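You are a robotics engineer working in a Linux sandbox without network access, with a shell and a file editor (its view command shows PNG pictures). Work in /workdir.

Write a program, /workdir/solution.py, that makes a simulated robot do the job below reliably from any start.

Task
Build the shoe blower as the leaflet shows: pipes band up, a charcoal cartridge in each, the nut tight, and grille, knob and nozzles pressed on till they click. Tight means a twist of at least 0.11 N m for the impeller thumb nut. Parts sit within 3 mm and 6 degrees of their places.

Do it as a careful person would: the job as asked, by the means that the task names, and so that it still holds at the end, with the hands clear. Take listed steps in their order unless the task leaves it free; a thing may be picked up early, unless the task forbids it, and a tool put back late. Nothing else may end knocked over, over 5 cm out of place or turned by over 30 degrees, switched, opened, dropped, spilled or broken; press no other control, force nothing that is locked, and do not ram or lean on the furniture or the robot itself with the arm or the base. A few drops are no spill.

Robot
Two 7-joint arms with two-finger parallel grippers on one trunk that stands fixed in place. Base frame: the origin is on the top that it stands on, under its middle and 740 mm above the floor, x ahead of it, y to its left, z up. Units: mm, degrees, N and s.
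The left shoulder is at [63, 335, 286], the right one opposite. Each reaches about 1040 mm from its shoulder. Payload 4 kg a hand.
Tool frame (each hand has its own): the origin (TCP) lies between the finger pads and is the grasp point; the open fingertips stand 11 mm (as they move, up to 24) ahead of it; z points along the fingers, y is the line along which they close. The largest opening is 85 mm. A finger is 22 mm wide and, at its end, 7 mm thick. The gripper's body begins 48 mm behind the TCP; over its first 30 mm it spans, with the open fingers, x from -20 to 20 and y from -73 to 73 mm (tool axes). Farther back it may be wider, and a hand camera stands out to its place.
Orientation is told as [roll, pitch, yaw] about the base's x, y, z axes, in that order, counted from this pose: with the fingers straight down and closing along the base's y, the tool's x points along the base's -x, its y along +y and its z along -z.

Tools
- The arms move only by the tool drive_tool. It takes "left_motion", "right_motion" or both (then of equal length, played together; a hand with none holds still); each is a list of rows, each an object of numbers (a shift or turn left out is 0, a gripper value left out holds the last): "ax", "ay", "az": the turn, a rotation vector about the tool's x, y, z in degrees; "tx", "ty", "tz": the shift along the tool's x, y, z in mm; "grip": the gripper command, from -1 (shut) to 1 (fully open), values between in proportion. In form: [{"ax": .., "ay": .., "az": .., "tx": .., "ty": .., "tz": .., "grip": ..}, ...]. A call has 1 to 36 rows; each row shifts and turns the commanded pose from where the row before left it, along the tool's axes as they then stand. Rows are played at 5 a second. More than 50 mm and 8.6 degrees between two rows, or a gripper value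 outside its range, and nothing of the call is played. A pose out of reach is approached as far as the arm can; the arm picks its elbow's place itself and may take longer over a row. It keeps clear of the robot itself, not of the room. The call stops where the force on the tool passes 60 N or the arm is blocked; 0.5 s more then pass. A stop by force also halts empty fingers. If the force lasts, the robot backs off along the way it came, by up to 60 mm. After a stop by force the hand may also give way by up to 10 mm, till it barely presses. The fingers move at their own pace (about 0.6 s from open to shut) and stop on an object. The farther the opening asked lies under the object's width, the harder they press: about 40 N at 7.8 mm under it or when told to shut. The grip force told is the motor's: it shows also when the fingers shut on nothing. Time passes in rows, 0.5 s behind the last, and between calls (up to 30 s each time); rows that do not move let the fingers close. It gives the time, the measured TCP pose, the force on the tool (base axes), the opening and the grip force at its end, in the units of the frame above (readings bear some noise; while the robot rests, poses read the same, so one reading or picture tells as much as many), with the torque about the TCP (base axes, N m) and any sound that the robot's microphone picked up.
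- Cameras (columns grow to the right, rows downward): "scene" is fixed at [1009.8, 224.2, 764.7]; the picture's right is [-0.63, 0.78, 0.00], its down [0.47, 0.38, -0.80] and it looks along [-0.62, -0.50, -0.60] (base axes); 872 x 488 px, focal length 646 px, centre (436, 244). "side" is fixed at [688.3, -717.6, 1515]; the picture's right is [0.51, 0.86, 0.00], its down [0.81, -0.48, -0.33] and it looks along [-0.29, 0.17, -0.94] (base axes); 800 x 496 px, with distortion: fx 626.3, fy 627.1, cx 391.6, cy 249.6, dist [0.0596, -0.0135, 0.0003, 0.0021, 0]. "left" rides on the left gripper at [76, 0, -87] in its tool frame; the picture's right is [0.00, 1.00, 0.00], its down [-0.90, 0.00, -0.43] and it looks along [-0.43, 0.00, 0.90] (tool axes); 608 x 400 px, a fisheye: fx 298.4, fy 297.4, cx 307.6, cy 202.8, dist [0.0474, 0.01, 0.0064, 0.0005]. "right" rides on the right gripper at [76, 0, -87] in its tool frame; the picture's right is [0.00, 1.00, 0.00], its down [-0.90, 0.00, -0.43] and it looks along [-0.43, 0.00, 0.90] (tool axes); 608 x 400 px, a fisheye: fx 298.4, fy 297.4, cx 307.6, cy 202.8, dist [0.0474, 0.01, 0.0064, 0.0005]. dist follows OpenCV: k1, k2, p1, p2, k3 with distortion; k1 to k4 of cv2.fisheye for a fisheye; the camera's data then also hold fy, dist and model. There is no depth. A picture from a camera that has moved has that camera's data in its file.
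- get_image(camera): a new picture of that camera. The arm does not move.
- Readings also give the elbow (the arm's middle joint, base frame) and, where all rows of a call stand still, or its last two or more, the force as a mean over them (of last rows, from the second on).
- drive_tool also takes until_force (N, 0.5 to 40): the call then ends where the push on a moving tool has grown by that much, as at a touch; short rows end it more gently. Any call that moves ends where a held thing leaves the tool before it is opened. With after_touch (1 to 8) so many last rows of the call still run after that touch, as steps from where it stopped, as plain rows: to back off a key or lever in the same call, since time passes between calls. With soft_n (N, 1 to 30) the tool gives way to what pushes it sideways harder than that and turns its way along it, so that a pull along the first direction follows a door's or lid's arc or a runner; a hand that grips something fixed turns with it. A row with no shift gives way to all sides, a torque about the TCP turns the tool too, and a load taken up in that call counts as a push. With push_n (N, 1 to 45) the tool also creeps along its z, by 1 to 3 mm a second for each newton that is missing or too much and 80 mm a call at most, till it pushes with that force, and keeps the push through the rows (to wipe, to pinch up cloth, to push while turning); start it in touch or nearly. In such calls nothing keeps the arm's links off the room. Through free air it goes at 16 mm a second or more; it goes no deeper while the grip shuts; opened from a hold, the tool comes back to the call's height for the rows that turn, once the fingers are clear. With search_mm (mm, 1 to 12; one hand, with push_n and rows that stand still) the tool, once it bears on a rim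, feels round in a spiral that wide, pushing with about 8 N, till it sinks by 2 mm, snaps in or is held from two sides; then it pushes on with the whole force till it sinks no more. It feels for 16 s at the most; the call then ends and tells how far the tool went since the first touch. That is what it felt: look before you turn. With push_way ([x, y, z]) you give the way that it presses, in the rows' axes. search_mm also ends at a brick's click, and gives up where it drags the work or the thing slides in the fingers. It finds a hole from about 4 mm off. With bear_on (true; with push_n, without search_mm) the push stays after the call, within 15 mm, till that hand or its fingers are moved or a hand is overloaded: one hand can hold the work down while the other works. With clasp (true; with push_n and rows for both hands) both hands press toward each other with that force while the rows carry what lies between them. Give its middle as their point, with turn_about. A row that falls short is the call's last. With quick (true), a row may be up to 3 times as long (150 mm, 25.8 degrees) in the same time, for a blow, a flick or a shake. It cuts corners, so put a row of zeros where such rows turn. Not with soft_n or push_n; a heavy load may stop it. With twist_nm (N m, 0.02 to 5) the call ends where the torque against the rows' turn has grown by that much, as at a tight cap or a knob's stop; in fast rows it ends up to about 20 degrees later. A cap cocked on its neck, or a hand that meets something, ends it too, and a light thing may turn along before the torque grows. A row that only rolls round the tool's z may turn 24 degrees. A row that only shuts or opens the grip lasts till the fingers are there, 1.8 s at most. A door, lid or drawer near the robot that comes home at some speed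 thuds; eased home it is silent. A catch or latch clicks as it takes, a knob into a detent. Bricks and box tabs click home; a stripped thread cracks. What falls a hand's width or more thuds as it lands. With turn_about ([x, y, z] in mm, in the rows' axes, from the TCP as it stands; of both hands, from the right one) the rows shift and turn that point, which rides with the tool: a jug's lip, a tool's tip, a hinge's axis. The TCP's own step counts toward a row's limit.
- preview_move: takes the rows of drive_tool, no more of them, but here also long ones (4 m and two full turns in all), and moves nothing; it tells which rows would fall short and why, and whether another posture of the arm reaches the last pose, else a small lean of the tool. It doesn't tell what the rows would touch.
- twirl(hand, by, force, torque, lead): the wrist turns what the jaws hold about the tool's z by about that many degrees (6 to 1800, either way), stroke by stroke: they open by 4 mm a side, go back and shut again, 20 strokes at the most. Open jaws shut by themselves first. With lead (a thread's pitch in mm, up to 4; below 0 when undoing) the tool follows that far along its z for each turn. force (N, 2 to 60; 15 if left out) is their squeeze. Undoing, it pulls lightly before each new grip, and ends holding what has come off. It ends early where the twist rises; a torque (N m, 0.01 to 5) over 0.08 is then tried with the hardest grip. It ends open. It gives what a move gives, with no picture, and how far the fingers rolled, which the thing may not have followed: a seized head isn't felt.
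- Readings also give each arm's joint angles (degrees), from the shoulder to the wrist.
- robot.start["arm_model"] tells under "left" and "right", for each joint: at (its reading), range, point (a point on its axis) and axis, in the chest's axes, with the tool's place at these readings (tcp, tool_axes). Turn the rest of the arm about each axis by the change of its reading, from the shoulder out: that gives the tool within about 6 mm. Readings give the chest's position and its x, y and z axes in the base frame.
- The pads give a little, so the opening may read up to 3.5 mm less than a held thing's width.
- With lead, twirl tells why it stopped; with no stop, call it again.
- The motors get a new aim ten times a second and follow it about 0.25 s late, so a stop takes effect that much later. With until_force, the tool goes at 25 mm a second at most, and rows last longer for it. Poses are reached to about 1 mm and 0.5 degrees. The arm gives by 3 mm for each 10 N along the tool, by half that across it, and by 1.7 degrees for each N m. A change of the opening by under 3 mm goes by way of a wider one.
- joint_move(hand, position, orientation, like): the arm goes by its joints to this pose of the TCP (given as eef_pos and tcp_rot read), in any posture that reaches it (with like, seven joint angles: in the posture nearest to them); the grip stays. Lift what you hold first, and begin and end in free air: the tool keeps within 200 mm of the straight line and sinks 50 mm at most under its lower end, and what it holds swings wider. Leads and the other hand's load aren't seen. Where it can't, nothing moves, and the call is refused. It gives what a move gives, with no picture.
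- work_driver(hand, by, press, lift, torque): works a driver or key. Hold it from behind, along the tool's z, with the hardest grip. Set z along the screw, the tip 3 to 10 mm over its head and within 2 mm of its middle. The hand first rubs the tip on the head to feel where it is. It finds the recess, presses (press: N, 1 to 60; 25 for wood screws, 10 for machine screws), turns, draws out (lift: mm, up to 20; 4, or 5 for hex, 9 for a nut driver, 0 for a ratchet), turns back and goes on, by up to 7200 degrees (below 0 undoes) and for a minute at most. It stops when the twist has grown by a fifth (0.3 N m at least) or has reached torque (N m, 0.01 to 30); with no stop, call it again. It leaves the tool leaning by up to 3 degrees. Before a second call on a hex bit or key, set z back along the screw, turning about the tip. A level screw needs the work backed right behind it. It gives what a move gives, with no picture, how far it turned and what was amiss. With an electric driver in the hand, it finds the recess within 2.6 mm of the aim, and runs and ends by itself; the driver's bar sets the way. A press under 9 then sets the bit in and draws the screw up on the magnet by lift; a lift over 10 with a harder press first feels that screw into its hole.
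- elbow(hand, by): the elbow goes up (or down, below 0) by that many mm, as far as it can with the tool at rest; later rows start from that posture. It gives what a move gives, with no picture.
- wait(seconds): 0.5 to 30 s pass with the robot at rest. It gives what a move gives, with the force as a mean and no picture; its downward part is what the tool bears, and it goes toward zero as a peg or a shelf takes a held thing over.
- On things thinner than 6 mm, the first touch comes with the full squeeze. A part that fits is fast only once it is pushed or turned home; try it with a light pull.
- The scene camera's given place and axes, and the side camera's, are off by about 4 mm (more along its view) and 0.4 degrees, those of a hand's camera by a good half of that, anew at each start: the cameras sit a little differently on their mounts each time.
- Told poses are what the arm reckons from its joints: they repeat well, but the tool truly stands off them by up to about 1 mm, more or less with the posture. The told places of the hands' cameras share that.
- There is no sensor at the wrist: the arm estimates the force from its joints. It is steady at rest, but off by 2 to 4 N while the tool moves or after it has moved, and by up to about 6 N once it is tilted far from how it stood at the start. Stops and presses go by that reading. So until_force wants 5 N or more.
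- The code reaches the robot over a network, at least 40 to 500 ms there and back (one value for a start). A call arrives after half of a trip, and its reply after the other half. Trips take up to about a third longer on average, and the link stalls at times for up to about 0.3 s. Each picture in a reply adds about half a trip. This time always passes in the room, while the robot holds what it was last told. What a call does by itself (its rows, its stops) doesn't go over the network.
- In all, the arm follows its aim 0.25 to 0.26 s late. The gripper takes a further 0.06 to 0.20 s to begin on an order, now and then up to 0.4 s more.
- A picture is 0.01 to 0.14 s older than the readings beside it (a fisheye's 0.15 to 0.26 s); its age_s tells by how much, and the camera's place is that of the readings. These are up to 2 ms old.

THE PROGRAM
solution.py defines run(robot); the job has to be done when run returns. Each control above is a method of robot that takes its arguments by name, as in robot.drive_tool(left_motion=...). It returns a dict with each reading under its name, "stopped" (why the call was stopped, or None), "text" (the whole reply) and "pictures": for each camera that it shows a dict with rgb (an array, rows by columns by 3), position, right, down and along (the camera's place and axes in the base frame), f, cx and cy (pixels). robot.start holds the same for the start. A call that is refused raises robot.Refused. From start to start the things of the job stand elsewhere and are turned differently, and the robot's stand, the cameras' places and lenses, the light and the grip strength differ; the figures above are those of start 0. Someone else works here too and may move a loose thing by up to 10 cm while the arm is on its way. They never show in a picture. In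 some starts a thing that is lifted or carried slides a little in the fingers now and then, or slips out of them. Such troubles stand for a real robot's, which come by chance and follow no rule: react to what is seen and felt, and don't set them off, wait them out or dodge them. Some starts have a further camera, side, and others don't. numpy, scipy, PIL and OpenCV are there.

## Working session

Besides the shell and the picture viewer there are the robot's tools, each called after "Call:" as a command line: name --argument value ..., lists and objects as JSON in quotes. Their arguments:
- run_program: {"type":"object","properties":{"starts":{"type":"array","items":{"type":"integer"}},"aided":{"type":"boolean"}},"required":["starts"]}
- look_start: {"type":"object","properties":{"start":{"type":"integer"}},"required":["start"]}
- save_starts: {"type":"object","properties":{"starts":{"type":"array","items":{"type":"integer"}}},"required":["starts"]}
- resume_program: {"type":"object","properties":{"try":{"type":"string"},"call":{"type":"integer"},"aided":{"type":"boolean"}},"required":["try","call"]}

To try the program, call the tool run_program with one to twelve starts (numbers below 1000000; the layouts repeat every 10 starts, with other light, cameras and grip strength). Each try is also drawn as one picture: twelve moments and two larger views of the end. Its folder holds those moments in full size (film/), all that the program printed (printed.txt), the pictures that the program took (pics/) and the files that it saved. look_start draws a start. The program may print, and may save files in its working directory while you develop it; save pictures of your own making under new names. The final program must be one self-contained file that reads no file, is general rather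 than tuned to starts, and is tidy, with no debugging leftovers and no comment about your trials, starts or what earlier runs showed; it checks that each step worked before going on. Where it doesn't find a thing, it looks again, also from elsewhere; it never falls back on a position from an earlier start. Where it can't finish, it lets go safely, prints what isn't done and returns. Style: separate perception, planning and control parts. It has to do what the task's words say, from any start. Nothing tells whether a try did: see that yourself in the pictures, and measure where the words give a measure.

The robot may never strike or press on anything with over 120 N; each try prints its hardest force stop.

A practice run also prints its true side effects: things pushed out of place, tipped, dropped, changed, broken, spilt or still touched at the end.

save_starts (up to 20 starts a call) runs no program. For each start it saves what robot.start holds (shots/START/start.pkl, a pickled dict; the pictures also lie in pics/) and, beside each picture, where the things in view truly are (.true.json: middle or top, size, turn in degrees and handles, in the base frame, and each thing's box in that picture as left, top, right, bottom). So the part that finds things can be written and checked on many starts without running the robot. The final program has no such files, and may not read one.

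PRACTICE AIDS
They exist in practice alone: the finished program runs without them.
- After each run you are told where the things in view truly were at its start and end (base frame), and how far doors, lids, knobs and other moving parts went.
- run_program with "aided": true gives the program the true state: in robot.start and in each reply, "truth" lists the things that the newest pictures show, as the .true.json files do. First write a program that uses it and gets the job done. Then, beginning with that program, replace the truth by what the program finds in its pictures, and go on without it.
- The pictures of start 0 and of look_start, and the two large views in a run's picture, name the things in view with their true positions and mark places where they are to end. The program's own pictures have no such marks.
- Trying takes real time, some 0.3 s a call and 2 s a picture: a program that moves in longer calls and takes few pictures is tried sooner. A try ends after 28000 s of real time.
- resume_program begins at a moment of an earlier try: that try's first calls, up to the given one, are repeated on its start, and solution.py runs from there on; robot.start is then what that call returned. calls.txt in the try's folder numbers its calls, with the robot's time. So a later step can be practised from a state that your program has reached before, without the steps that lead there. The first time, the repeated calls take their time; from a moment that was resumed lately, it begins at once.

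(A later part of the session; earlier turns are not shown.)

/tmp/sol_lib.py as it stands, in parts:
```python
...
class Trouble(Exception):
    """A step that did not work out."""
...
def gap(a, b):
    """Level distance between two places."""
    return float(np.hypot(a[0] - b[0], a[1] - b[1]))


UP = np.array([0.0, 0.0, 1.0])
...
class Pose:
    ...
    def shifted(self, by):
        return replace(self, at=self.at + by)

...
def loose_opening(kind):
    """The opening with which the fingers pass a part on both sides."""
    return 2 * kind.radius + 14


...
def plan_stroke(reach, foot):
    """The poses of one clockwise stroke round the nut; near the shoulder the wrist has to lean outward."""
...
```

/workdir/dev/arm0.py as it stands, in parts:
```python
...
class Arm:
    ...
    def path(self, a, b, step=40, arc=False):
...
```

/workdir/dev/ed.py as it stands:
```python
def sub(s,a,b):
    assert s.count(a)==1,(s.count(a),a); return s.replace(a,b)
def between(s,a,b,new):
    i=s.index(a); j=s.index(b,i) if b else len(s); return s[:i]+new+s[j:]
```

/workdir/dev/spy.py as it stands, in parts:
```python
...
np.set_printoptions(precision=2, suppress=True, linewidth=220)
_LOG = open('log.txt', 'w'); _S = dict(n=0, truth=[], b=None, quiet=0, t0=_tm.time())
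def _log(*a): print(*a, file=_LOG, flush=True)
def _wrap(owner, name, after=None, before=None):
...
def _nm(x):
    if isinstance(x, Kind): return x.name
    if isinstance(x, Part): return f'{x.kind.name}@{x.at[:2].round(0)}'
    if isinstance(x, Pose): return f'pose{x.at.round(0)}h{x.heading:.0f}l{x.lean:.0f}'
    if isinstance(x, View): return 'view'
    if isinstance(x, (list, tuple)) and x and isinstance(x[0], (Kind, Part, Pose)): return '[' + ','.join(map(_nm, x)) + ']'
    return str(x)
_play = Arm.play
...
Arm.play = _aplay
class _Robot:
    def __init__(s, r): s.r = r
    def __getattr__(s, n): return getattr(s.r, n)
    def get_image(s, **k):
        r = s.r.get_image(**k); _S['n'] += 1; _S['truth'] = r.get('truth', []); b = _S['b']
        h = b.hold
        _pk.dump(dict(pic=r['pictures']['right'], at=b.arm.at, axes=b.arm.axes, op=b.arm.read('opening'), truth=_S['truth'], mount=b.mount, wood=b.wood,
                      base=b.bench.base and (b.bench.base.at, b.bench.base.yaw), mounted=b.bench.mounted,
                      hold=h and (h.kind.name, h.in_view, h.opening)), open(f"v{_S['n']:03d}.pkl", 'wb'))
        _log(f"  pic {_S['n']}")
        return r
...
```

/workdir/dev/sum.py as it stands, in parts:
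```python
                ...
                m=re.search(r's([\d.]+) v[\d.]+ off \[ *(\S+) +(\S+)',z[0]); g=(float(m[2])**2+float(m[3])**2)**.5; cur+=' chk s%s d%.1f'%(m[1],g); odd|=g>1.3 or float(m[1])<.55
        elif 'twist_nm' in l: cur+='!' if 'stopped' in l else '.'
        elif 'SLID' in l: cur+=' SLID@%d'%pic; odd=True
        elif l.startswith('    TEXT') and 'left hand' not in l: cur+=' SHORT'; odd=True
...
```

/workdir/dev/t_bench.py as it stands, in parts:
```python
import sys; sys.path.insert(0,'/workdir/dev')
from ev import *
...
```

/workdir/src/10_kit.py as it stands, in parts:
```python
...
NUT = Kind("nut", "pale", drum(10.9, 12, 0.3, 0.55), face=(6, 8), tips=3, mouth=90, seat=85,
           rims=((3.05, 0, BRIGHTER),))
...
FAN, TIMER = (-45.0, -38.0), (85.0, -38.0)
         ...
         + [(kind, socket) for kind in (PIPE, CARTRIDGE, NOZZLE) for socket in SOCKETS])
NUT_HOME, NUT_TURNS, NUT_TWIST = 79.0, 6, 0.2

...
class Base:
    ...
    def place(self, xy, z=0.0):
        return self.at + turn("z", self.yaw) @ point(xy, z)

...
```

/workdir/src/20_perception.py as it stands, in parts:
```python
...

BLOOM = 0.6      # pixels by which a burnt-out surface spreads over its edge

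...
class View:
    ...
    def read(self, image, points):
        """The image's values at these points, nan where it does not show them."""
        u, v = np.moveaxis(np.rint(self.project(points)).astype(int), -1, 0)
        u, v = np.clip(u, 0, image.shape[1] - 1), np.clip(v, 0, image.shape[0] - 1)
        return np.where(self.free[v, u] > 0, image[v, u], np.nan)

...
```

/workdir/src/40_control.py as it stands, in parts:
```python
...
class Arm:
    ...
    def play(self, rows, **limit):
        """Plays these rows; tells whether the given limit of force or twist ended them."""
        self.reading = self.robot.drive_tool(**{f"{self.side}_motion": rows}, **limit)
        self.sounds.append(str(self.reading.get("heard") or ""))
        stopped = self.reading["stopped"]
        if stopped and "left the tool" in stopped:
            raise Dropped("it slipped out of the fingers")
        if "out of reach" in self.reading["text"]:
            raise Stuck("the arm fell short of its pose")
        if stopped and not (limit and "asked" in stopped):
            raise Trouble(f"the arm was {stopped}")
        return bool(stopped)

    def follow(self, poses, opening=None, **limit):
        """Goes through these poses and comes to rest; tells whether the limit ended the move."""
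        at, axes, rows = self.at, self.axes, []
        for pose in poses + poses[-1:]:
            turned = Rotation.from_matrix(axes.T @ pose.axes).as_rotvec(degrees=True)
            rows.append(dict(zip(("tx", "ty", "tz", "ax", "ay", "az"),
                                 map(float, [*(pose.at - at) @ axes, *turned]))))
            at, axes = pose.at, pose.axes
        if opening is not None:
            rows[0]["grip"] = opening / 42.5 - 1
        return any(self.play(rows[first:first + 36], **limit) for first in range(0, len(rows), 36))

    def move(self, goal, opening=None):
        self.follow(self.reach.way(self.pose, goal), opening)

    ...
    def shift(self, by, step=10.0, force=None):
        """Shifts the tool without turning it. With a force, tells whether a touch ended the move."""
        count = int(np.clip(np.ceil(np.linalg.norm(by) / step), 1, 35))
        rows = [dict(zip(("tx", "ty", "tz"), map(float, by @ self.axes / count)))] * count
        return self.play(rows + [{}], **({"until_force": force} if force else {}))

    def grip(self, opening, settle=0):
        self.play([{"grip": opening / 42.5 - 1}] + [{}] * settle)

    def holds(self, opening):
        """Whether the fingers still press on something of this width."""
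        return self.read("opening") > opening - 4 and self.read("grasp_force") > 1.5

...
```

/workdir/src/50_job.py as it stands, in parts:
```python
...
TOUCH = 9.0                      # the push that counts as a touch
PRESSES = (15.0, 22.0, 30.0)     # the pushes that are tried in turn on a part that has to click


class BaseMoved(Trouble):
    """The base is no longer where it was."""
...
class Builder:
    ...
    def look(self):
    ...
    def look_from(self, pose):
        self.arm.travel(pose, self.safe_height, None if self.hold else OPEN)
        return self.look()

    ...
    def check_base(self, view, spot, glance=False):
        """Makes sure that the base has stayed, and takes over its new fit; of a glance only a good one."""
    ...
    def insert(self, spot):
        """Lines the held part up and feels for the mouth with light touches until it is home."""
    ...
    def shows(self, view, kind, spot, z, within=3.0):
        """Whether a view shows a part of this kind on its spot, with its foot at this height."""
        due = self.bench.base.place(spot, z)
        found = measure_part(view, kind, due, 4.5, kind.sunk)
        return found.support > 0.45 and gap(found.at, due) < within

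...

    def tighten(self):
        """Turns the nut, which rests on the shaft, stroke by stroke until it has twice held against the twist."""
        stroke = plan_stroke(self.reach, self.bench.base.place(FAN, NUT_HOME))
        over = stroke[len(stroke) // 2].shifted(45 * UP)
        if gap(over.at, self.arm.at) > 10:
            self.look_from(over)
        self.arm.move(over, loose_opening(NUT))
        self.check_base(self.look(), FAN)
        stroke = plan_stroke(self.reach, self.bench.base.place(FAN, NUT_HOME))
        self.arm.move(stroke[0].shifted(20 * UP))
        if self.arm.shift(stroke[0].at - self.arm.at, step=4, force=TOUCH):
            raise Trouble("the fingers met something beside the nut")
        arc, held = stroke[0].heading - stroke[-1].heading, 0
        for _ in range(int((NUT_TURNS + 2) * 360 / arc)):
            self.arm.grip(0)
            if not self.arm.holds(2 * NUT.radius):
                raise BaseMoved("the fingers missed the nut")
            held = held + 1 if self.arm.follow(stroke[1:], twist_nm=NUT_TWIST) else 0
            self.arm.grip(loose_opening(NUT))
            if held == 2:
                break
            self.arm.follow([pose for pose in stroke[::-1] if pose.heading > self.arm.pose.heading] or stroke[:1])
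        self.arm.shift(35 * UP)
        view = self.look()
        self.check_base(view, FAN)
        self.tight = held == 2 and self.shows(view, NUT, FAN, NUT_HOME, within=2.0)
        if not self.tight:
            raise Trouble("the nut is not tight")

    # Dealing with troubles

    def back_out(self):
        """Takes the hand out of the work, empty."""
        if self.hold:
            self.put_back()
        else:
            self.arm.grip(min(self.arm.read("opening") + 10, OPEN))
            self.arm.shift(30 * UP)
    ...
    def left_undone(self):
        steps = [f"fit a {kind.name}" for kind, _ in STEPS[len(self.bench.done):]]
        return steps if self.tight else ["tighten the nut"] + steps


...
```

```bash
cd /workdir; cat > /tmp/p.py <<'E'
import sys; sys.path.insert(0,'/workdir/dev')
from ed import *
f='/workdir/src/20_perception.py'; s=open(f).read()
s=sub(s,'BLOOM = 0.6 ','BLOOM = 0.55')
open(f,'w').write(s)
f='/workdir/src/10_kit.py'; s=open(f).read()
s=sub(s,'NUT_HOME, NUT_TURNS, NUT_TWIST = 79.0, 6, 0.2','NUT_HOME, NUT_TURNS = 79.0, 6')
open(f,'w').write(s)
f='/workdir/src/40_control.py'; s=open(f).read()
s=between(s,'    def follow(self','    def move(self','''    def follow(self, poses, opening=None, start=None):
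        """Goes through these poses and comes to rest. A hand under load is told the pose that it was sent to."""
        at, axes, rows = (start or self).at, (start or self).axes, []
        for pose in poses + poses[-1:]:
            turned = Rotation.from_matrix(axes.T @ pose.axes).as_rotvec(degrees=True)
            rows.append(dict(zip(("tx", "ty", "tz", "ax", "ay", "az"),
                                 map(float, [*(pose.at - at) @ axes, *turned]))))
            at, axes = pose.at, pose.axes
        if opening is not None:
            rows[0]["grip"] = opening / 42.5 - 1
        for first in range(0, len(rows), 36):
            self.play(rows[first:first + 36])

''')
s=sub(s,'Plays these rows; tells whether the given limit of force or twist ended them.','Plays these rows; tells whether the given limit of force ended them.')
s=sub(s,'''    def holds(self, opening):''','''    def twist(self, torque):
        """Gives what is between the fingers a short clockwise turn; tells whether it held against this torque."""
        self.reading = self.robot.twirl(hand=self.side, by=24, torque=torque)
        return "torque asked" in (self.reading["stopped"] or "")

    def holds(self, opening):''')
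open(f,'w').write(s)
f='/workdir/src/50_job.py'; s=open(f).read()
s=sub(s,'''PRESSES = (15.0, 22.0, 30.0)     # the pushes that are tried in turn on a part that has to click
''','''PRESSES = (15.0, 22.0, 30.0)     # the pushes that are tried in turn on a part that has to click
NUT_PINCH = 17.0                 # an opening at which the fingers slip on the nut before they can strip it
NUT_TIGHT, NUT_FIRM = 0.15, 0.22  # the twist that the nut has to hold, and the one that it is then given
''')
s=between(s,'    def tighten(self):','    # Dealing with troubles','''    def run_down(self, stroke):
        """Turns the nut stroke by stroke; tells whether it came to hold against the twist."""
        arc = stroke[0].heading - stroke[-1].heading
        for turns in np.arange(arc, 360 * (NUT_TURNS + 3), arc) / 360:
            if gap(stroke[0].at, self.arm.at) > 1.2:
                self.arm.move(stroke[0])
            self.arm.grip(NUT_PINCH)
            if not self.arm.holds(2 * NUT.radius):
                raise BaseMoved("the fingers missed the nut")
            self.arm.follow(stroke[1:], start=stroke[0])
            self.arm.grip(loose_opening(NUT))
            if turns < NUT_TURNS:
                self.arm.follow(stroke[-2::-1], start=stroke[-1])
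            elif self.arm.twist(NUT_TIGHT):
                self.arm.twist(NUT_FIRM)
                return True
            else:
                self.arm.follow(stroke[::-1], loose_opening(NUT))
        return False

    def tighten(self):
        """Screws the nut, which rests on the shaft, down tight."""
        stroke = plan_stroke(self.reach, self.bench.base.place(FAN, NUT_HOME))
        over = stroke[len(stroke) // 2].shifted(45 * UP)
        if gap(over.at, self.arm.at) > 10:
            self.look_from(over)
        self.arm.move(over, loose_opening(NUT))
        self.check_base(self.look(), FAN)
        stroke = plan_stroke(self.reach, self.bench.base.place(FAN, NUT_HOME))
        self.arm.move(stroke[0].shifted(20 * UP))
        if self.arm.shift(stroke[0].at - self.arm.at, step=4, force=TOUCH):
            raise Trouble("the fingers met something beside the nut")
        held = self.run_down(stroke)
        self.arm.shift(35 * UP)
        view = self.look()
        self.check_base(view, FAN)
        self.tight = held and self.shows(view, NUT, FAN, NUT_HOME, within=2.0)
        if not self.tight:
            raise Trouble("the nut is not tight")

''')
s=sub(s,'f"fit a {kind.name}" for kind','f"fit the {kind.name}" for kind')
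open(f,'w').write(s)
f='/workdir/dev/spy.py'; s=open(f).read()
s=sub(s,'''class _Robot:''','''_wrap(Arm, 'twist', lambda r, a, t: _log(f"    TWIST {t} -> {r} rolled {a.reading.get('fingers rolled')} strokes {a.reading.get('strokes')} {a.reading['stopped']} {a.at} h{a.pose.heading:.0f} op{a.read('opening')}", a.reading.get('heard') or ''))
class _Robot:''')
s=sub(s,"""    if isinstance(x, View): return 'view'
""","""    if isinstance(x, View): return 'view'
    if isinstance(x, list) and len(x) > 9: return f'[{len(x)}]'
""")
s=sub(s,'''        _log(f"  pic {_S['n']}")''','''        _log(f"  pic {_S['n']} call {_S['calls']}")''')
s=sub(s,"quiet=0,","quiet=0, calls=0,")
s=sub(s,'''    def __getattr__(s, n): return getattr(s.r, n)
    def get_image(s, **k):
        r = s.r.get_image(**k);''','''    def __getattr__(s, n):
        _S['calls'] += n in ('drive_tool', 'twirl', 'joint_move', 'wait', 'elbow', 'preview_move')
        return getattr(s.r, n)
    def get_image(s, **k):
        _S['calls'] += 1
        r = s.r.get_image(**k);''')
open(f,'w').write(s)
f='/workdir/dev/sum.py'; s=open(f).read()
s=sub(s,"""        elif 'twist_nm' in l: cur+='!' if 'stopped' in l else '.'
""","""        elif 'TWIST' in l: cur+=' tw%s/%s'%(l.split()[3][0],l.split()[5]); odd=True
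""")
open(f,'w').write(s)
E
python3 /tmp/p.py; dev/build.sh dev/spy.py; python3 -c "import solution"; rm -f log.txt; nproc; free -g | head -2
```

```text
2
               total        used        free      shared  buff/cache   available
Mem:               3           0           3           0           0           3
```

Call:
run_program --starts '[12,17,2,24,25,26,28,29]' --aided true

```text
start 12: the program ran to its end; ended at 908 s after 482 calls; force stops 0; side effects: none; picture: runs/015_start12/film.png
truly, at the start (base frame, mm): blower base middle [318.0, -355.0, 45.0], turned 81.0 degrees; fan impeller middle [476.0, -447.0, 9.0], turned 108.0 degrees; fan cowl middle [353.0, -575.0, 23.0], turned 91.0 degrees; filter pad middle [396.0, -692.0, 7.0], turned 107.0 degrees; air pipe middle [93.0, -184.0, 75.0], turned 70.0 degrees; charcoal cartridge middle [382.0, -140.0, 20.0], turned 74.0 degrees; air pipe middle [115.0, -123.0, 75.0], turned 70.0 degrees; charcoal cartridge middle [329.0, -98.0, 20.0], turned 100.0 degrees; air pipe middle [137.0, -62.0, 75.0], turned 70.0 degrees; charcoal cartridge middle [487.0, 9.0, 20.0], turned 101.0 degrees; air pipe middle [158.0, 0.0, 75.0], turned 70.0 degrees; charcoal cartridge middle [416.0, -5.0, 20.0], turned 59.0 degrees; impeller thumb nut middle [468.0, -636.0, 6.0], turned 123.0 degrees; intake grille middle [243.0, -568.0, 7.0], turned 88.0 degrees; timer knob middle [266.0, -706.0, 9.0], turned 123.0 degrees; air nozzle middle [243.0, -87.0, 22.0], turned 103.0 degrees
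truly, at the end (base frame, mm): blower base middle [318.0, -355.0, 45.0], turned 81.0 degrees; fan impeller middle [350.0, -405.0, 70.0], turned 110.0 degrees; fan cowl middle [349.0, -405.0, 81.0], turned 136.0 degrees; filter pad middle [349.0, -406.0, 106.0], turned 139.0 degrees; air pipe middle [289.0, -232.0, 123.0], turned 16.0 degrees; charcoal cartridge middle [290.0, -232.0, 182.0], turned 67.0 degrees; air pipe middle [277.0, -309.0, 123.0], turned 31.0 degrees; charcoal cartridge middle [266.0, -386.0, 182.0], turned 43.0 degrees; air pipe middle [265.0, -386.0, 123.0], turned -48.0 degrees; charcoal cartridge middle [278.0, -308.0, 182.0], turned 68.0 degrees; air pipe middle [254.0, -463.0, 123.0], turned -37.0 degrees; charcoal cartridge middle [254.0, -462.0, 182.0], turned -18.0 degrees; impeller thumb nut middle [349.0, -405.0, 85.0], turned 128.0 degrees; intake grille middle [349.0, -405.0, 111.0], turned 127.0 degrees; timer knob middle [369.0, -277.0, 69.0], turned -165.0 degrees; air nozzle middle [265.0, -386.0, 200.0], turned -5.0 degrees

start 17: the program ran to its end; ended at 9 s after 3 calls; force stops 0; side effects: none; picture: runs/015_start17/film.png
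truly, at the start (base frame, mm): blower base middle [443.0, -175.0, 45.0], turned 132.0 degrees; fan impeller middle [680.0, -240.0, 9.0], turned 120.0 degrees; fan cowl middle [599.0, -315.0, 23.0], turned 126.0 degrees; filter pad middle [523.0, -409.0, 7.0], turned 128.0 degrees; air pipe middle [242.0, -166.0, 75.0], turned 143.0 degrees; charcoal cartridge middle [318.0, -28.0, 20.0], turned 150.0 degrees; air pipe middle [190.0, -127.0, 75.0], turned 143.0 degrees; charcoal cartridge middle [326.0, 49.0, 20.0], turned 110.0 degrees; air pipe middle [139.0, -88.0, 75.0], turned 143.0 degrees; charcoal cartridge middle [276.0, 140.0, 20.0], turned 114.0 degrees; air pipe middle [87.0, -49.0, 75.0], turned 143.0 degrees; charcoal cartridge middle [131.0, 107.0, 20.0], turned 111.0 degrees; impeller thumb nut middle [697.0, -314.0, 6.0], turned 112.0 degrees; intake grille middle [413.0, -368.0, 7.0], turned 119.0 degrees; timer knob middle [447.0, -447.0, 9.0], turned 150.0 degrees; air nozzle middle [249.0, -59.0, 22.0], turned 122.0 degrees
truly, at the end (base frame, mm): blower base middle [443.0, -175.0, 45.0], turned 132.0 degrees; fan impeller middle [680.0, -240.0, 9.0], turned 120.0 degrees; fan cowl middle [599.0, -315.0, 23.0], turned 126.0 degrees; filter pad middle [523.0, -409.0, 7.0], turned 128.0 degrees; air pipe middle [242.0, -166.0, 75.0], turned 143.0 degrees; charcoal cartridge middle [318.0, -28.0, 20.0], turned 150.0 degrees; air pipe middle [190.0, -127.0, 75.0], turned 143.0 degrees; charcoal cartridge middle [326.0, 49.0, 20.0], turned 110.0 degrees; air pipe middle [139.0, -88.0, 75.0], turned 143.0 degrees; charcoal cartridge middle [276.0, 140.0, 20.0], turned 114.0 degrees; air pipe middle [87.0, -49.0, 75.0], turned 143.0 degrees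; charcoal cartridge middle [131.0, 107.0, 20.0], turned 111.0 degrees; impeller thumb nut middle [697.0, -314.0, 6.0], turned 112.0 degrees; intake grille middle [413.0, -368.0, 7.0], turned 119.0 degrees; timer knob middle [447.0, -447.0, 9.0], turned 150.0 degrees; air nozzle middle [249.0, -59.0, 22.0], turned 122.0 degrees
Stopped: the arm fell short of its pose. Not done: tighten the nut, fit the impeller, fit the nut, fit the cowl, fit the filter pad, fit the grille, fit the knob, fit the pipe, fit the pipe, fit the pipe, fit the pipe, fit the cartridge, fit the cartridge, fit the cartridge, fit the cartridge, fit the nozzle, fit the nozzle, fit the nozzle, fit the nozzle.

start 2: the program ran to its end; ended at 867 s after 469 calls; force stops 0; side effects: none; picture: runs/015_start2/film.png
truly, at the start (base frame, mm): blower base middle [318.0, -355.0, 45.0], turned 81.0 degrees; fan impeller middle [476.0, -447.0, 9.0], turned 108.0 degrees; fan cowl middle [353.0, -575.0, 23.0], turned 91.0 degrees; filter pad middle [396.0, -692.0, 7.0], turned 107.0 degrees; air pipe middle [93.0, -184.0, 75.0], turned 70.0 degrees; charcoal cartridge middle [382.0, -140.0, 20.0], turned 74.0 degrees; air pipe middle [115.0, -123.0, 75.0], turned 70.0 degrees; charcoal cartridge middle [329.0, -98.0, 20.0], turned 100.0 degrees; air pipe middle [137.0, -62.0, 75.0], turned 70.0 degrees; charcoal cartridge middle [487.0, 9.0, 20.0], turned 101.0 degrees; air pipe middle [158.0, 0.0, 75.0], turned 70.0 degrees; charcoal cartridge middle [416.0, -5.0, 20.0], turned 59.0 degrees; impeller thumb nut middle [468.0, -636.0, 6.0], turned 123.0 degrees; intake grille middle [243.0, -568.0, 7.0], turned 88.0 degrees; timer knob middle [266.0, -706.0, 9.0], turned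 123.0 degrees; air nozzle middle [243.0, -87.0, 22.0], turned 103.0 degrees
truly, at the end (base frame, mm): blower base middle [318.0, -355.0, 45.0], turned 81.0 degrees; fan impeller middle [350.0, -406.0, 70.0], turned 109.0 degrees; fan cowl middle [350.0, -405.0, 81.0], turned 136.0 degrees; filter pad middle [350.0, -406.0, 106.0], turned 141.0 degrees; air pipe middle [289.0, -233.0, 123.0], turned 17.0 degrees; charcoal cartridge middle [289.0, -233.0, 182.0], turned 66.0 degrees; air pipe middle [277.0, -309.0, 123.0], turned 30.0 degrees; charcoal cartridge middle [266.0, -387.0, 182.0], turned 44.0 degrees; air pipe middle [266.0, -387.0, 123.0], turned -49.0 degrees; charcoal cartridge middle [253.0, -463.0, 182.0], turned 27.0 degrees; air pipe middle [253.0, -463.0, 123.0], turned -37.0 degrees; charcoal cartridge middle [277.0, -309.0, 182.0], turned 20.0 degrees; impeller thumb nut middle [349.0, -406.0, 85.0], turned 129.0 degrees; intake grille middle [350.0, -405.0, 111.0], turned 147.0 degrees; timer knob middle [369.0, -277.0, 69.0], turned -164.0 degrees; air nozzle middle [253.0, -463.0, 200.0], turned 15.0 degrees

start 24: the program ran to its end; ended at 1124 s after 549 calls; force stops 0; side effects: none; picture: runs/015_start24/film.png
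truly, at the start (base frame, mm): blower base middle [241.0, -339.0, 45.0], turned 81.0 degrees; fan impeller middle [400.0, -567.0, 9.0], turned 97.0 degrees; fan cowl middle [301.0, -564.0, 23.0], turned 64.0 degrees; filter pad middle [290.0, -678.0, 7.0], turned 94.0 degrees; air pipe middle [119.0, -79.0, 75.0], turned 80.0 degrees; charcoal cartridge middle [450.0, -199.0, 20.0], turned 85.0 degrees; air pipe middle [130.0, -15.0, 75.0], turned 80.0 degrees; charcoal cartridge middle [396.0, -60.0, 20.0], turned 87.0 degrees; air pipe middle [141.0, 49.0, 75.0], turned 80.0 degrees; charcoal cartridge middle [442.0, -29.0, 20.0], turned 109.0 degrees; air pipe middle [153.0, 113.0, 75.0], turned 80.0 degrees; charcoal cartridge middle [354.0, 49.0, 20.0], turned 91.0 degrees; impeller thumb nut middle [382.0, -627.0, 6.0], turned 73.0 degrees; intake grille middle [186.0, -569.0, 7.0], turned 102.0 degrees; timer knob middle [110.0, -561.0, 9.0], turned 83.0 degrees; air nozzle middle [305.0, -129.0, 22.0], turned 76.0 degrees
truly, at the end (base frame, mm): blower base middle [241.0, -339.0, 45.0], turned 81.0 degrees; fan impeller middle [273.0, -390.0, 70.0], turned 105.0 degrees; fan cowl middle [272.0, -390.0, 81.0], turned 53.0 degrees; filter pad middle [272.0, -390.0, 106.0], turned 136.0 degrees; air pipe middle [214.0, -216.0, 123.0], turned 41.0 degrees; charcoal cartridge middle [176.0, -447.0, 182.0], turned 22.0 degrees; air pipe middle [201.0, -293.0, 123.0], turned 27.0 degrees; charcoal cartridge middle [201.0, -293.0, 182.0], turned 63.0 degrees; air pipe middle [189.0, -370.0, 123.0], turned -54.0 degrees; charcoal cartridge middle [189.0, -370.0, 182.0], turned 53.0 degrees; air pipe middle [176.0, -446.0, 123.0], turned -40.0 degrees; charcoal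 cartridge middle [214.0, -216.0, 182.0], turned 86.0 degrees; impeller thumb nut middle [272.0, -390.0, 85.0], turned 76.0 degrees; intake grille middle [272.0, -390.0, 111.0], turned 149.0 degrees; timer knob middle [293.0, -261.0, 69.0], turned -179.0 degrees; air nozzle middle [201.0, -293.0, 200.0], turned 51.0 degrees

start 25: the program ran to its end; ended at 797 s after 463 calls; force stops 0; side effects: none; picture: runs/015_start25/film.png
truly, at the start (base frame, mm): blower base middle [248.0, -334.0, 45.0], turned 102.0 degrees; fan impeller middle [382.0, -558.0, 9.0], turned 56.0 degrees; fan cowl middle [292.0, -552.0, 23.0], turned 80.0 degrees; filter pad middle [414.0, -656.0, 7.0], turned 67.0 degrees; air pipe middle [136.0, -107.0, 75.0], turned 90.0 degrees; charcoal cartridge middle [420.0, -110.0, 20.0], turned 60.0 degrees; air pipe middle [135.0, -42.0, 75.0], turned 90.0 degrees; charcoal cartridge middle [269.0, -8.0, 20.0], turned 95.0 degrees; air pipe middle [135.0, 23.0, 75.0], turned 90.0 degrees; charcoal cartridge middle [371.0, -72.0, 20.0], turned 118.0 degrees; air pipe middle [135.0, 88.0, 75.0], turned 90.0 degrees; charcoal cartridge middle [339.0, 22.0, 20.0], turned 59.0 degrees; impeller thumb nut middle [451.0, -556.0, 6.0], turned 87.0 degrees; intake grille middle [135.0, -576.0, 7.0], turned 90.0 degrees; timer knob middle [107.0, -654.0, 9.0], turned 100.0 degrees; air nozzle middle [400.0, -246.0, 22.0], turned 105.0 degrees
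truly, at the end (base frame, mm): blower base middle [248.0, -334.0, 45.0], turned 101.0 degrees; fan impeller middle [295.0, -371.0, 70.0], turned 81.0 degrees; fan cowl middle [294.0, -370.0, 81.0], turned 124.0 degrees; filter pad middle [295.0, -370.0, 106.0], turned 100.0 degrees; air pipe middle [210.0, -381.0, 123.0], turned -10.0 degrees; charcoal cartridge middle [194.0, -306.0, 182.0], turned 39.0 degrees; air pipe middle [179.0, -229.0, 123.0], turned 66.0 degrees; charcoal cartridge middle [179.0, -228.0, 182.0], turned 74.0 degrees; air pipe middle [194.0, -305.0, 123.0], turned -18.0 degrees; charcoal cartridge middle [226.0, -458.0, 182.0], turned 41.0 degrees; air pipe middle [225.0, -458.0, 123.0], turned -26.0 degrees; charcoal cartridge middle [210.0, -381.0, 182.0], turned -11.0 degrees; impeller thumb nut middle [295.0, -370.0, 85.0], turned 80.0 degrees; intake grille middle [294.0, -370.0, 111.0], turned 153.0 degrees; timer knob middle [269.0, -243.0, 69.0], turned -156.0 degrees; air nozzle middle [225.0, -458.0, 200.0], turned 53.0 degrees

start 26: the program ran to its end; ended at 945 s after 470 calls; force stops 0; side effects: none; picture: runs/015_start26/film.png
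truly, at the start (base frame, mm): blower base middle [245.0, -336.0, 45.0], turned 91.0 degrees; fan impeller middle [424.0, -560.0, 9.0], turned 96.0 degrees; fan cowl middle [310.0, -572.0, 23.0], turned 99.0 degrees; filter pad middle [308.0, -678.0, 7.0], turned 93.0 degrees; air pipe middle [195.0, -96.0, 75.0], turned 101.0 degrees; charcoal cartridge middle [344.0, -125.0, 20.0], turned 102.0 degrees; air pipe middle [183.0, -32.0, 75.0], turned 101.0 degrees; charcoal cartridge middle [383.0, -30.0, 20.0], turned 89.0 degrees; air pipe middle [171.0, 32.0, 75.0], turned 101.0 degrees; charcoal cartridge middle [439.0, 1.0, 20.0], turned 123.0 degrees; air pipe middle [159.0, 96.0, 75.0], turned 101.0 degrees; charcoal cartridge middle [399.0, 46.0, 20.0], turned 94.0 degrees; impeller thumb nut middle [394.0, -654.0, 6.0], turned 107.0 degrees; intake grille middle [199.0, -541.0, 7.0], turned 91.0 degrees; timer knob middle [222.0, -651.0, 9.0], turned 104.0 degrees; air nozzle middle [397.0, -201.0, 22.0], turned 75.0 degrees
truly, at the end (base frame, mm): blower base middle [246.0, -336.0, 45.0], turned 91.0 degrees; fan impeller middle [286.0, -381.0, 70.0], turned 116.0 degrees; fan cowl middle [286.0, -380.0, 81.0], turned 129.0 degrees; filter pad middle [287.0, -381.0, 106.0], turned 136.0 degrees; air pipe middle [197.0, -220.0, 123.0], turned 80.0 degrees; charcoal cartridge middle [200.0, -377.0, 182.0], turned 49.0 degrees; air pipe middle [198.0, -298.0, 123.0], turned 66.0 degrees; charcoal cartridge middle [197.0, -221.0, 182.0], turned 85.0 degrees; air pipe middle [201.0, -454.0, 123.0], turned -13.0 degrees; charcoal cartridge middle [199.0, -297.0, 182.0], turned 95.0 degrees; air pipe middle [199.0, -377.0, 123.0], turned -24.0 degrees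; charcoal cartridge middle [201.0, -454.0, 182.0], turned 5.0 degrees; impeller thumb nut middle [286.0, -381.0, 85.0], turned 113.0 degrees; intake grille middle [286.0, -380.0, 111.0], turned 154.0 degrees; timer knob middle [283.0, -251.0, 69.0], turned -173.0 degrees; air nozzle middle [201.0, -454.0, 200.0], turned 13.0 degrees

start 28: the program ran to its end; ended at 1113 s after 566 calls; force stops 0; side effects: none; picture: runs/015_start28/film.png
truly, at the start (base frame, mm): blower base middle [258.0, -358.0, 45.0], turned 87.0 degrees; fan impeller middle [439.0, -502.0, 9.0], turned 97.0 degrees; fan cowl middle [297.0, -573.0, 23.0], turned 89.0 degrees; filter pad middle [403.0, -603.0, 7.0], turned 95.0 degrees; air pipe middle [167.0, -142.0, 75.0], turned 93.0 degrees; charcoal cartridge middle [416.0, -125.0, 20.0], turned 81.0 degrees; air pipe middle [164.0, -77.0, 75.0], turned 93.0 degrees; charcoal cartridge middle [366.0, -42.0, 20.0], turned 123.0 degrees; air pipe middle [161.0, -12.0, 75.0], turned 93.0 degrees; charcoal cartridge middle [442.0, 19.0, 20.0], turned 84.0 degrees; air pipe middle [158.0, 53.0, 75.0], turned 93.0 degrees; charcoal cartridge middle [421.0, 105.0, 20.0], turned 111.0 degrees; impeller thumb nut middle [355.0, -671.0, 6.0], turned 67.0 degrees; intake grille middle [213.0, -569.0, 7.0], turned 88.0 degrees; timer knob middle [188.0, -683.0, 9.0], turned 78.0 degrees; air nozzle middle [301.0, -120.0, 22.0], turned 59.0 degrees
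truly, at the end (base frame, mm): blower base middle [259.0, -358.0, 45.0], turned 87.0 degrees; fan impeller middle [296.0, -405.0, 70.0], turned 103.0 degrees; fan cowl middle [296.0, -405.0, 81.0], turned 137.0 degrees; filter pad middle [296.0, -404.0, 106.0], turned 116.0 degrees; air pipe middle [217.0, -239.0, 123.0], turned 72.0 degrees; charcoal cartridge middle [213.0, -318.0, 182.0], turned 54.0 degrees; air pipe middle [213.0, -317.0, 123.0], turned 59.0 degrees; charcoal cartridge middle [218.0, -239.0, 182.0], turned 109.0 degrees; air pipe middle [210.0, -395.0, 123.0], turned -24.0 degrees; charcoal cartridge middle [211.0, -395.0, 182.0], turned 18.0 degrees; air pipe middle [206.0, -472.0, 123.0], turned -28.0 degrees; charcoal cartridge middle [207.0, -473.0, 182.0], turned 16.0 degrees; impeller thumb nut middle [296.0, -405.0, 85.0], turned 77.0 degrees; intake grille middle [296.0, -405.0, 111.0], turned 148.0 degrees; timer knob middle [302.0, -275.0, 69.0], turned 161.0 degrees; air nozzle middle [210.0, -395.0, 200.0], turned -44.0 degrees

start 29: the program ran to its end; ended at 775 s after 471 calls; force stops 0; side effects: none; picture: runs/015_start29/film.png
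truly, at the start (base frame, mm): blower base middle [279.0, -354.0, 45.0], turned 84.0 degrees; fan impeller middle [465.0, -438.0, 9.0], turned 97.0 degrees; fan cowl middle [342.0, -565.0, 23.0], turned 90.0 degrees; filter pad middle [278.0, -669.0, 7.0], turned 90.0 degrees; air pipe middle [104.0, -197.0, 75.0], turned 83.0 degrees; charcoal cartridge middle [324.0, -118.0, 20.0], turned 116.0 degrees; air pipe middle [112.0, -133.0, 75.0], turned 83.0 degrees; charcoal cartridge middle [441.0, -57.0, 20.0], turned 51.0 degrees; air pipe middle [119.0, -68.0, 75.0], turned 83.0 degrees; charcoal cartridge middle [480.0, 18.0, 20.0], turned 59.0 degrees; air pipe middle [127.0, -4.0, 75.0], turned 83.0 degrees; charcoal cartridge middle [349.0, 23.0, 20.0], turned 100.0 degrees; impeller thumb nut middle [494.0, -606.0, 6.0], turned 94.0 degrees; intake grille middle [252.0, -579.0, 7.0], turned 92.0 degrees; timer knob middle [209.0, -648.0, 9.0], turned 65.0 degrees; air nozzle middle [431.0, -217.0, 22.0], turned 66.0 degrees
truly, at the end (base frame, mm): blower base middle [279.0, -354.0, 45.0], turned 84.0 degrees; fan impeller middle [312.0, -403.0, 70.0], turned 95.0 degrees; fan cowl middle [313.0, -403.0, 81.0], turned 114.0 degrees; filter pad middle [313.0, -404.0, 106.0], turned 135.0 degrees; air pipe middle [245.0, -233.0, 123.0], turned 39.0 degrees; charcoal cartridge middle [245.0, -232.0, 182.0], turned 106.0 degrees; air pipe middle [227.0, -388.0, 123.0], turned -41.0 degrees; charcoal cartridge middle [237.0, -310.0, 182.0], turned 22.0 degrees; air pipe middle [237.0, -310.0, 123.0], turned 42.0 degrees; charcoal cartridge middle [219.0, -465.0, 182.0], turned -21.0 degrees; air pipe middle [219.0, -465.0, 123.0], turned -36.0 degrees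; charcoal cartridge middle [228.0, -388.0, 182.0], turned 36.0 degrees; impeller thumb nut middle [312.0, -403.0, 85.0], turned 86.0 degrees; intake grille middle [313.0, -403.0, 111.0], turned 149.0 degrees; timer knob middle [327.0, -274.0, 69.0], turned 142.0 degrees; air nozzle middle [236.0, -310.0, 200.0], turned 84.0 degrees
```

```bash
cd /workdir; python3 dev/sum.py '015_*'; cut -c1-400 runs/015_start17/log.txt
```

```text
== 015_start12 ['END real 1301 cpu 59 pics 191'] [ 318.58 -354.74   -0.04] s0.95 v0.91 [ 1.95  0.14 -0.48  0.01  0.1   0.04]
nut@25: L0/r0 9>84.91 chk s0.69 d0.2 twT/9.0 twT/1.0
knob@67: L0/r0 9>70.98 9>59.95* chk s0.99 d0.5
cart@112: L0/r0 9>161.9 chk s0.88 d1.5
nozz@148: L0/r0 9>183.0 15>178.4* chk s0.77 d1.8
nozz@158: L0/r0 9>187.8 9>182.2 15>177.9* chk s0.71 d1.0
nozz@169: L0/r0 9>188.2 9>182.9 15>178.7* chk s0.67 d0.4
nozz@180: L0/r-10 9>182.9 15>178.2* chk s0.71 d0.2
== 015_start17 ['END real 6 cpu 0 pics 0']
 !![0 Stuck the arm fell short of its pose]
== 015_start2 ['END real 1265 cpu 45 pics 184'] [ 318.47 -355.84    0.15] s0.94 v0.89 [ 0.44  1.65  6.67 -0.1  -0.01 -0.01]
nut@16: L0/r0 SLID@22 9>85.21 chk s0.65 d0.1 twT/1.0 twT/2.0
filt@36: !![38 Dropped it slipped out of the fingers]
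knob@59: L0/r0 9>71.04 9>60.11* chk s0.90 d0.9
nozz@139: L0/r0 9>182.4 15>178.2* chk s0.79 d1.6
nozz@149: L0/r0 SLID@154 9>182.2 15>178.2* chk s0.82 d0.5
nozz@160: L0/r0 9>187.7 9>181.2 15>178.0* chk s0.80 d1.0
nozz@172: L0/r-10 9>187.0 9>181.3 15>177.8* chk s0.84 d0.2
== 015_start24 ['END real 1686 cpu 50 pics 215'] [ 241.52 -337.94    0.15] s0.96 v0.90 [ 3.52 -2.29  4.67 -0.23  0.12 -0.02]
nut@17: L0/r0 9>85.23 chk s0.60 d0.2 twT/9.0 twT/1.0
cowl@28: L0/r0 9>58.25 chk s0.97 d1.4
filt@36: L0/r0 9>99.86 chk s0.92 d1.4
knob@54: L8/r0 SLID@59 9>69.98 9>70.19 9>59.26* chk s1.00 d0.4
pipe@67: L0/r0 SLID@73 9>57.83 chk s0.75 d0.5
nozz@138: L0/r0 9>187.5 9>187.6 9>187.7 9>187.3 9>187.6 9>187.6 9>187.7 9>190.9 9>187.7 9>190.6 9>187.6 9>188.2 9>187.7 9>187.7 9>181.9 15>178.1* chk s0.57 d0.2
nozz@180: L0/r0 9>190.8 9>182.7 15>178.2* chk s0.64 d0.2
nozz@192: L16/r10 9>187.9 9>181.9 15>178.3* chk s0.69 d1.1
nozz@203: L0/r10 9>187.5 9>182.9 15>178.2* chk s0.54 d0.5
== 015_start25 ['END real 1121 cpu 48 pics 182'] [ 249.08 -334.08   -0.11] s0.96 v0.91 [-0.09  0.8  -4.34  0.09  0.1   0.08]
nut@18: L0/r0 9>85.13 chk s0.76 d0.1 twT/2.0 twT/1.0
pipe@63: !![63 Stuck the arm fell short of its pose] SHORT
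pipe@90: L0/r0 !![98 BaseMoved the base has been moved]
cart@112: L0/r0 9>161.9 chk s0.88 d1.5
cart@134: L0/r10 9>161.9 chk s0.93 d1.6
nozz@143: L0/r0 9>182.7 15>177.8* chk s0.85 d0.5
nozz@153: L0/r0 9>181.7 15>177.9* chk s0.70 d0.8
nozz@162: L0/r0 9>182.0 15>177.9* chk s0.76 d0.2
nozz@171: L0/r-40 9>182.0 15>178.5* chk s0.69 d0.7
== 015_start26 ['END real 1305 cpu 43 pics 182'] [ 246.79 -335.57    0.04] s0.94 v0.90 [ 0.09  1.13  1.85  0.02 -0.01 -0.02]
nut@16: L0/r0 9>84.94 chk s0.75 d0.3 twF/24.0 twT/1.0 twT/1.0
filt@35: L0/r0 9>99.56 chk s0.91 d1.5
cart@116: L0/r0 9>161.7 chk s0.93 d1.3
cart@125: L0/r0 9>161.7 chk s0.90 d1.5
nozz@134: L0/r0 9>187.5 9>181.9 15>177.9* chk s0.55 d1.4
nozz@146: L0/r0 9>182.3 15>178.3* chk s0.78 d0.6
nozz@156: L0/r20 9>188.0 9>188.0 9>182.2 15>178.3* chk s0.63 d0.2
nozz@170: L0/r0 9>188.0 9>182.4 15>178.2* chk s0.69 d1.0
== 015_start28 ['END real 1658 cpu 45 pics 223'] [ 259.21 -357.27    0.09] s0.93 v0.90 [ 1.03 -0.03  3.01 -0.28  0.23  0.12]
nut@17: L0/r0 9>84.84 chk s0.69 d0.1 twT/2.0 twT/1.0
knob@55: L0/r0 9>69.77 9>70.38 9>69.99 9>71.22 9>71.12 9>71.41 9>70.99 9>70.99 9>69.82 9>60.01* chk s0.97 d0.5
cart@134: L0/r0 9>161.9 chk s0.88 d1.5
nozz@152: L0/r0 9>187.6 9>181.7 15>177.8* chk s0.67 d0.9
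nozz@164: L0/r10 9>187.7 9>187.7 9>187.7 9>187.7 9>187.6 9>181.2 15>177.8* chk s0.72 d0.9
nozz@185: L0/r10 9>191.1 9>187.5 9>187.6 9>186.9 9>187.8 9>187.5 9>191.4 9>191.3 9>186.9 9>182.6 15>177.9* chk s0.63 d0.9
nozz@212: L0/r0 9>181.7 15>177.6* chk s0.72 d0.9
== 015_start29 ['END real 1174 cpu 45 pics 184'] [ 278.8  -354.09   -0.04] s0.95 v0.92 [ 0.76 -1.78 -2.47 -0.04  0.06  0.04]
nut@19: L0/r0 9>85.26 chk s0.71 d0.9 twT/9.0 twT/7.0
filt@39: !![41 Trouble the fingers missed the filter pad]
nozz@140: L0/r0 9>182.4 15>178.4* chk s0.71 d1.7
nozz@151: L0/r0 9>188. 9>182.1 15>177.9* chk s0.71 d0.9
nozz@163: L0/r0 9>182.6 15>178.5* chk s0.76 d0.7
nozz@173: L0/r0 9>182.4 15>178.5* chk s0.79 d0.2
BUILD
!! TROUBLE Stuck the arm fell short of its pose
    t2 36rows -> [541.  -39.1 389.6] h-180 l0.3 F[-0.5, -0.3, 1.5] Tz0.02 op85.2/0.1  
    TEXT ['left hand out of reach, approached as far as the arm can: row 4 (row 4: joint 6 at its end (1 is at the shoulder); short by 10.0 mm and 0.0 degrees)'] [37.1, 51.1, -3.0, 10.7, 2.6, 117.8, 142.3]
LEFT_UNDONE
LEAVE
    t2 1rows -> [ 391.7 -423.1  292.9] h-180 l-0.2 F[0.0, 0.8, -0.3] Tz0.06 op85.2/0.0  
    t8 28rows -> [ 459.5 -330.6  330.5] h0 l0.2 F[-2.0, -0.8, -2.3] Tz0.11 op85.2/0.0  
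END real 6 cpu 0 pics 0
```

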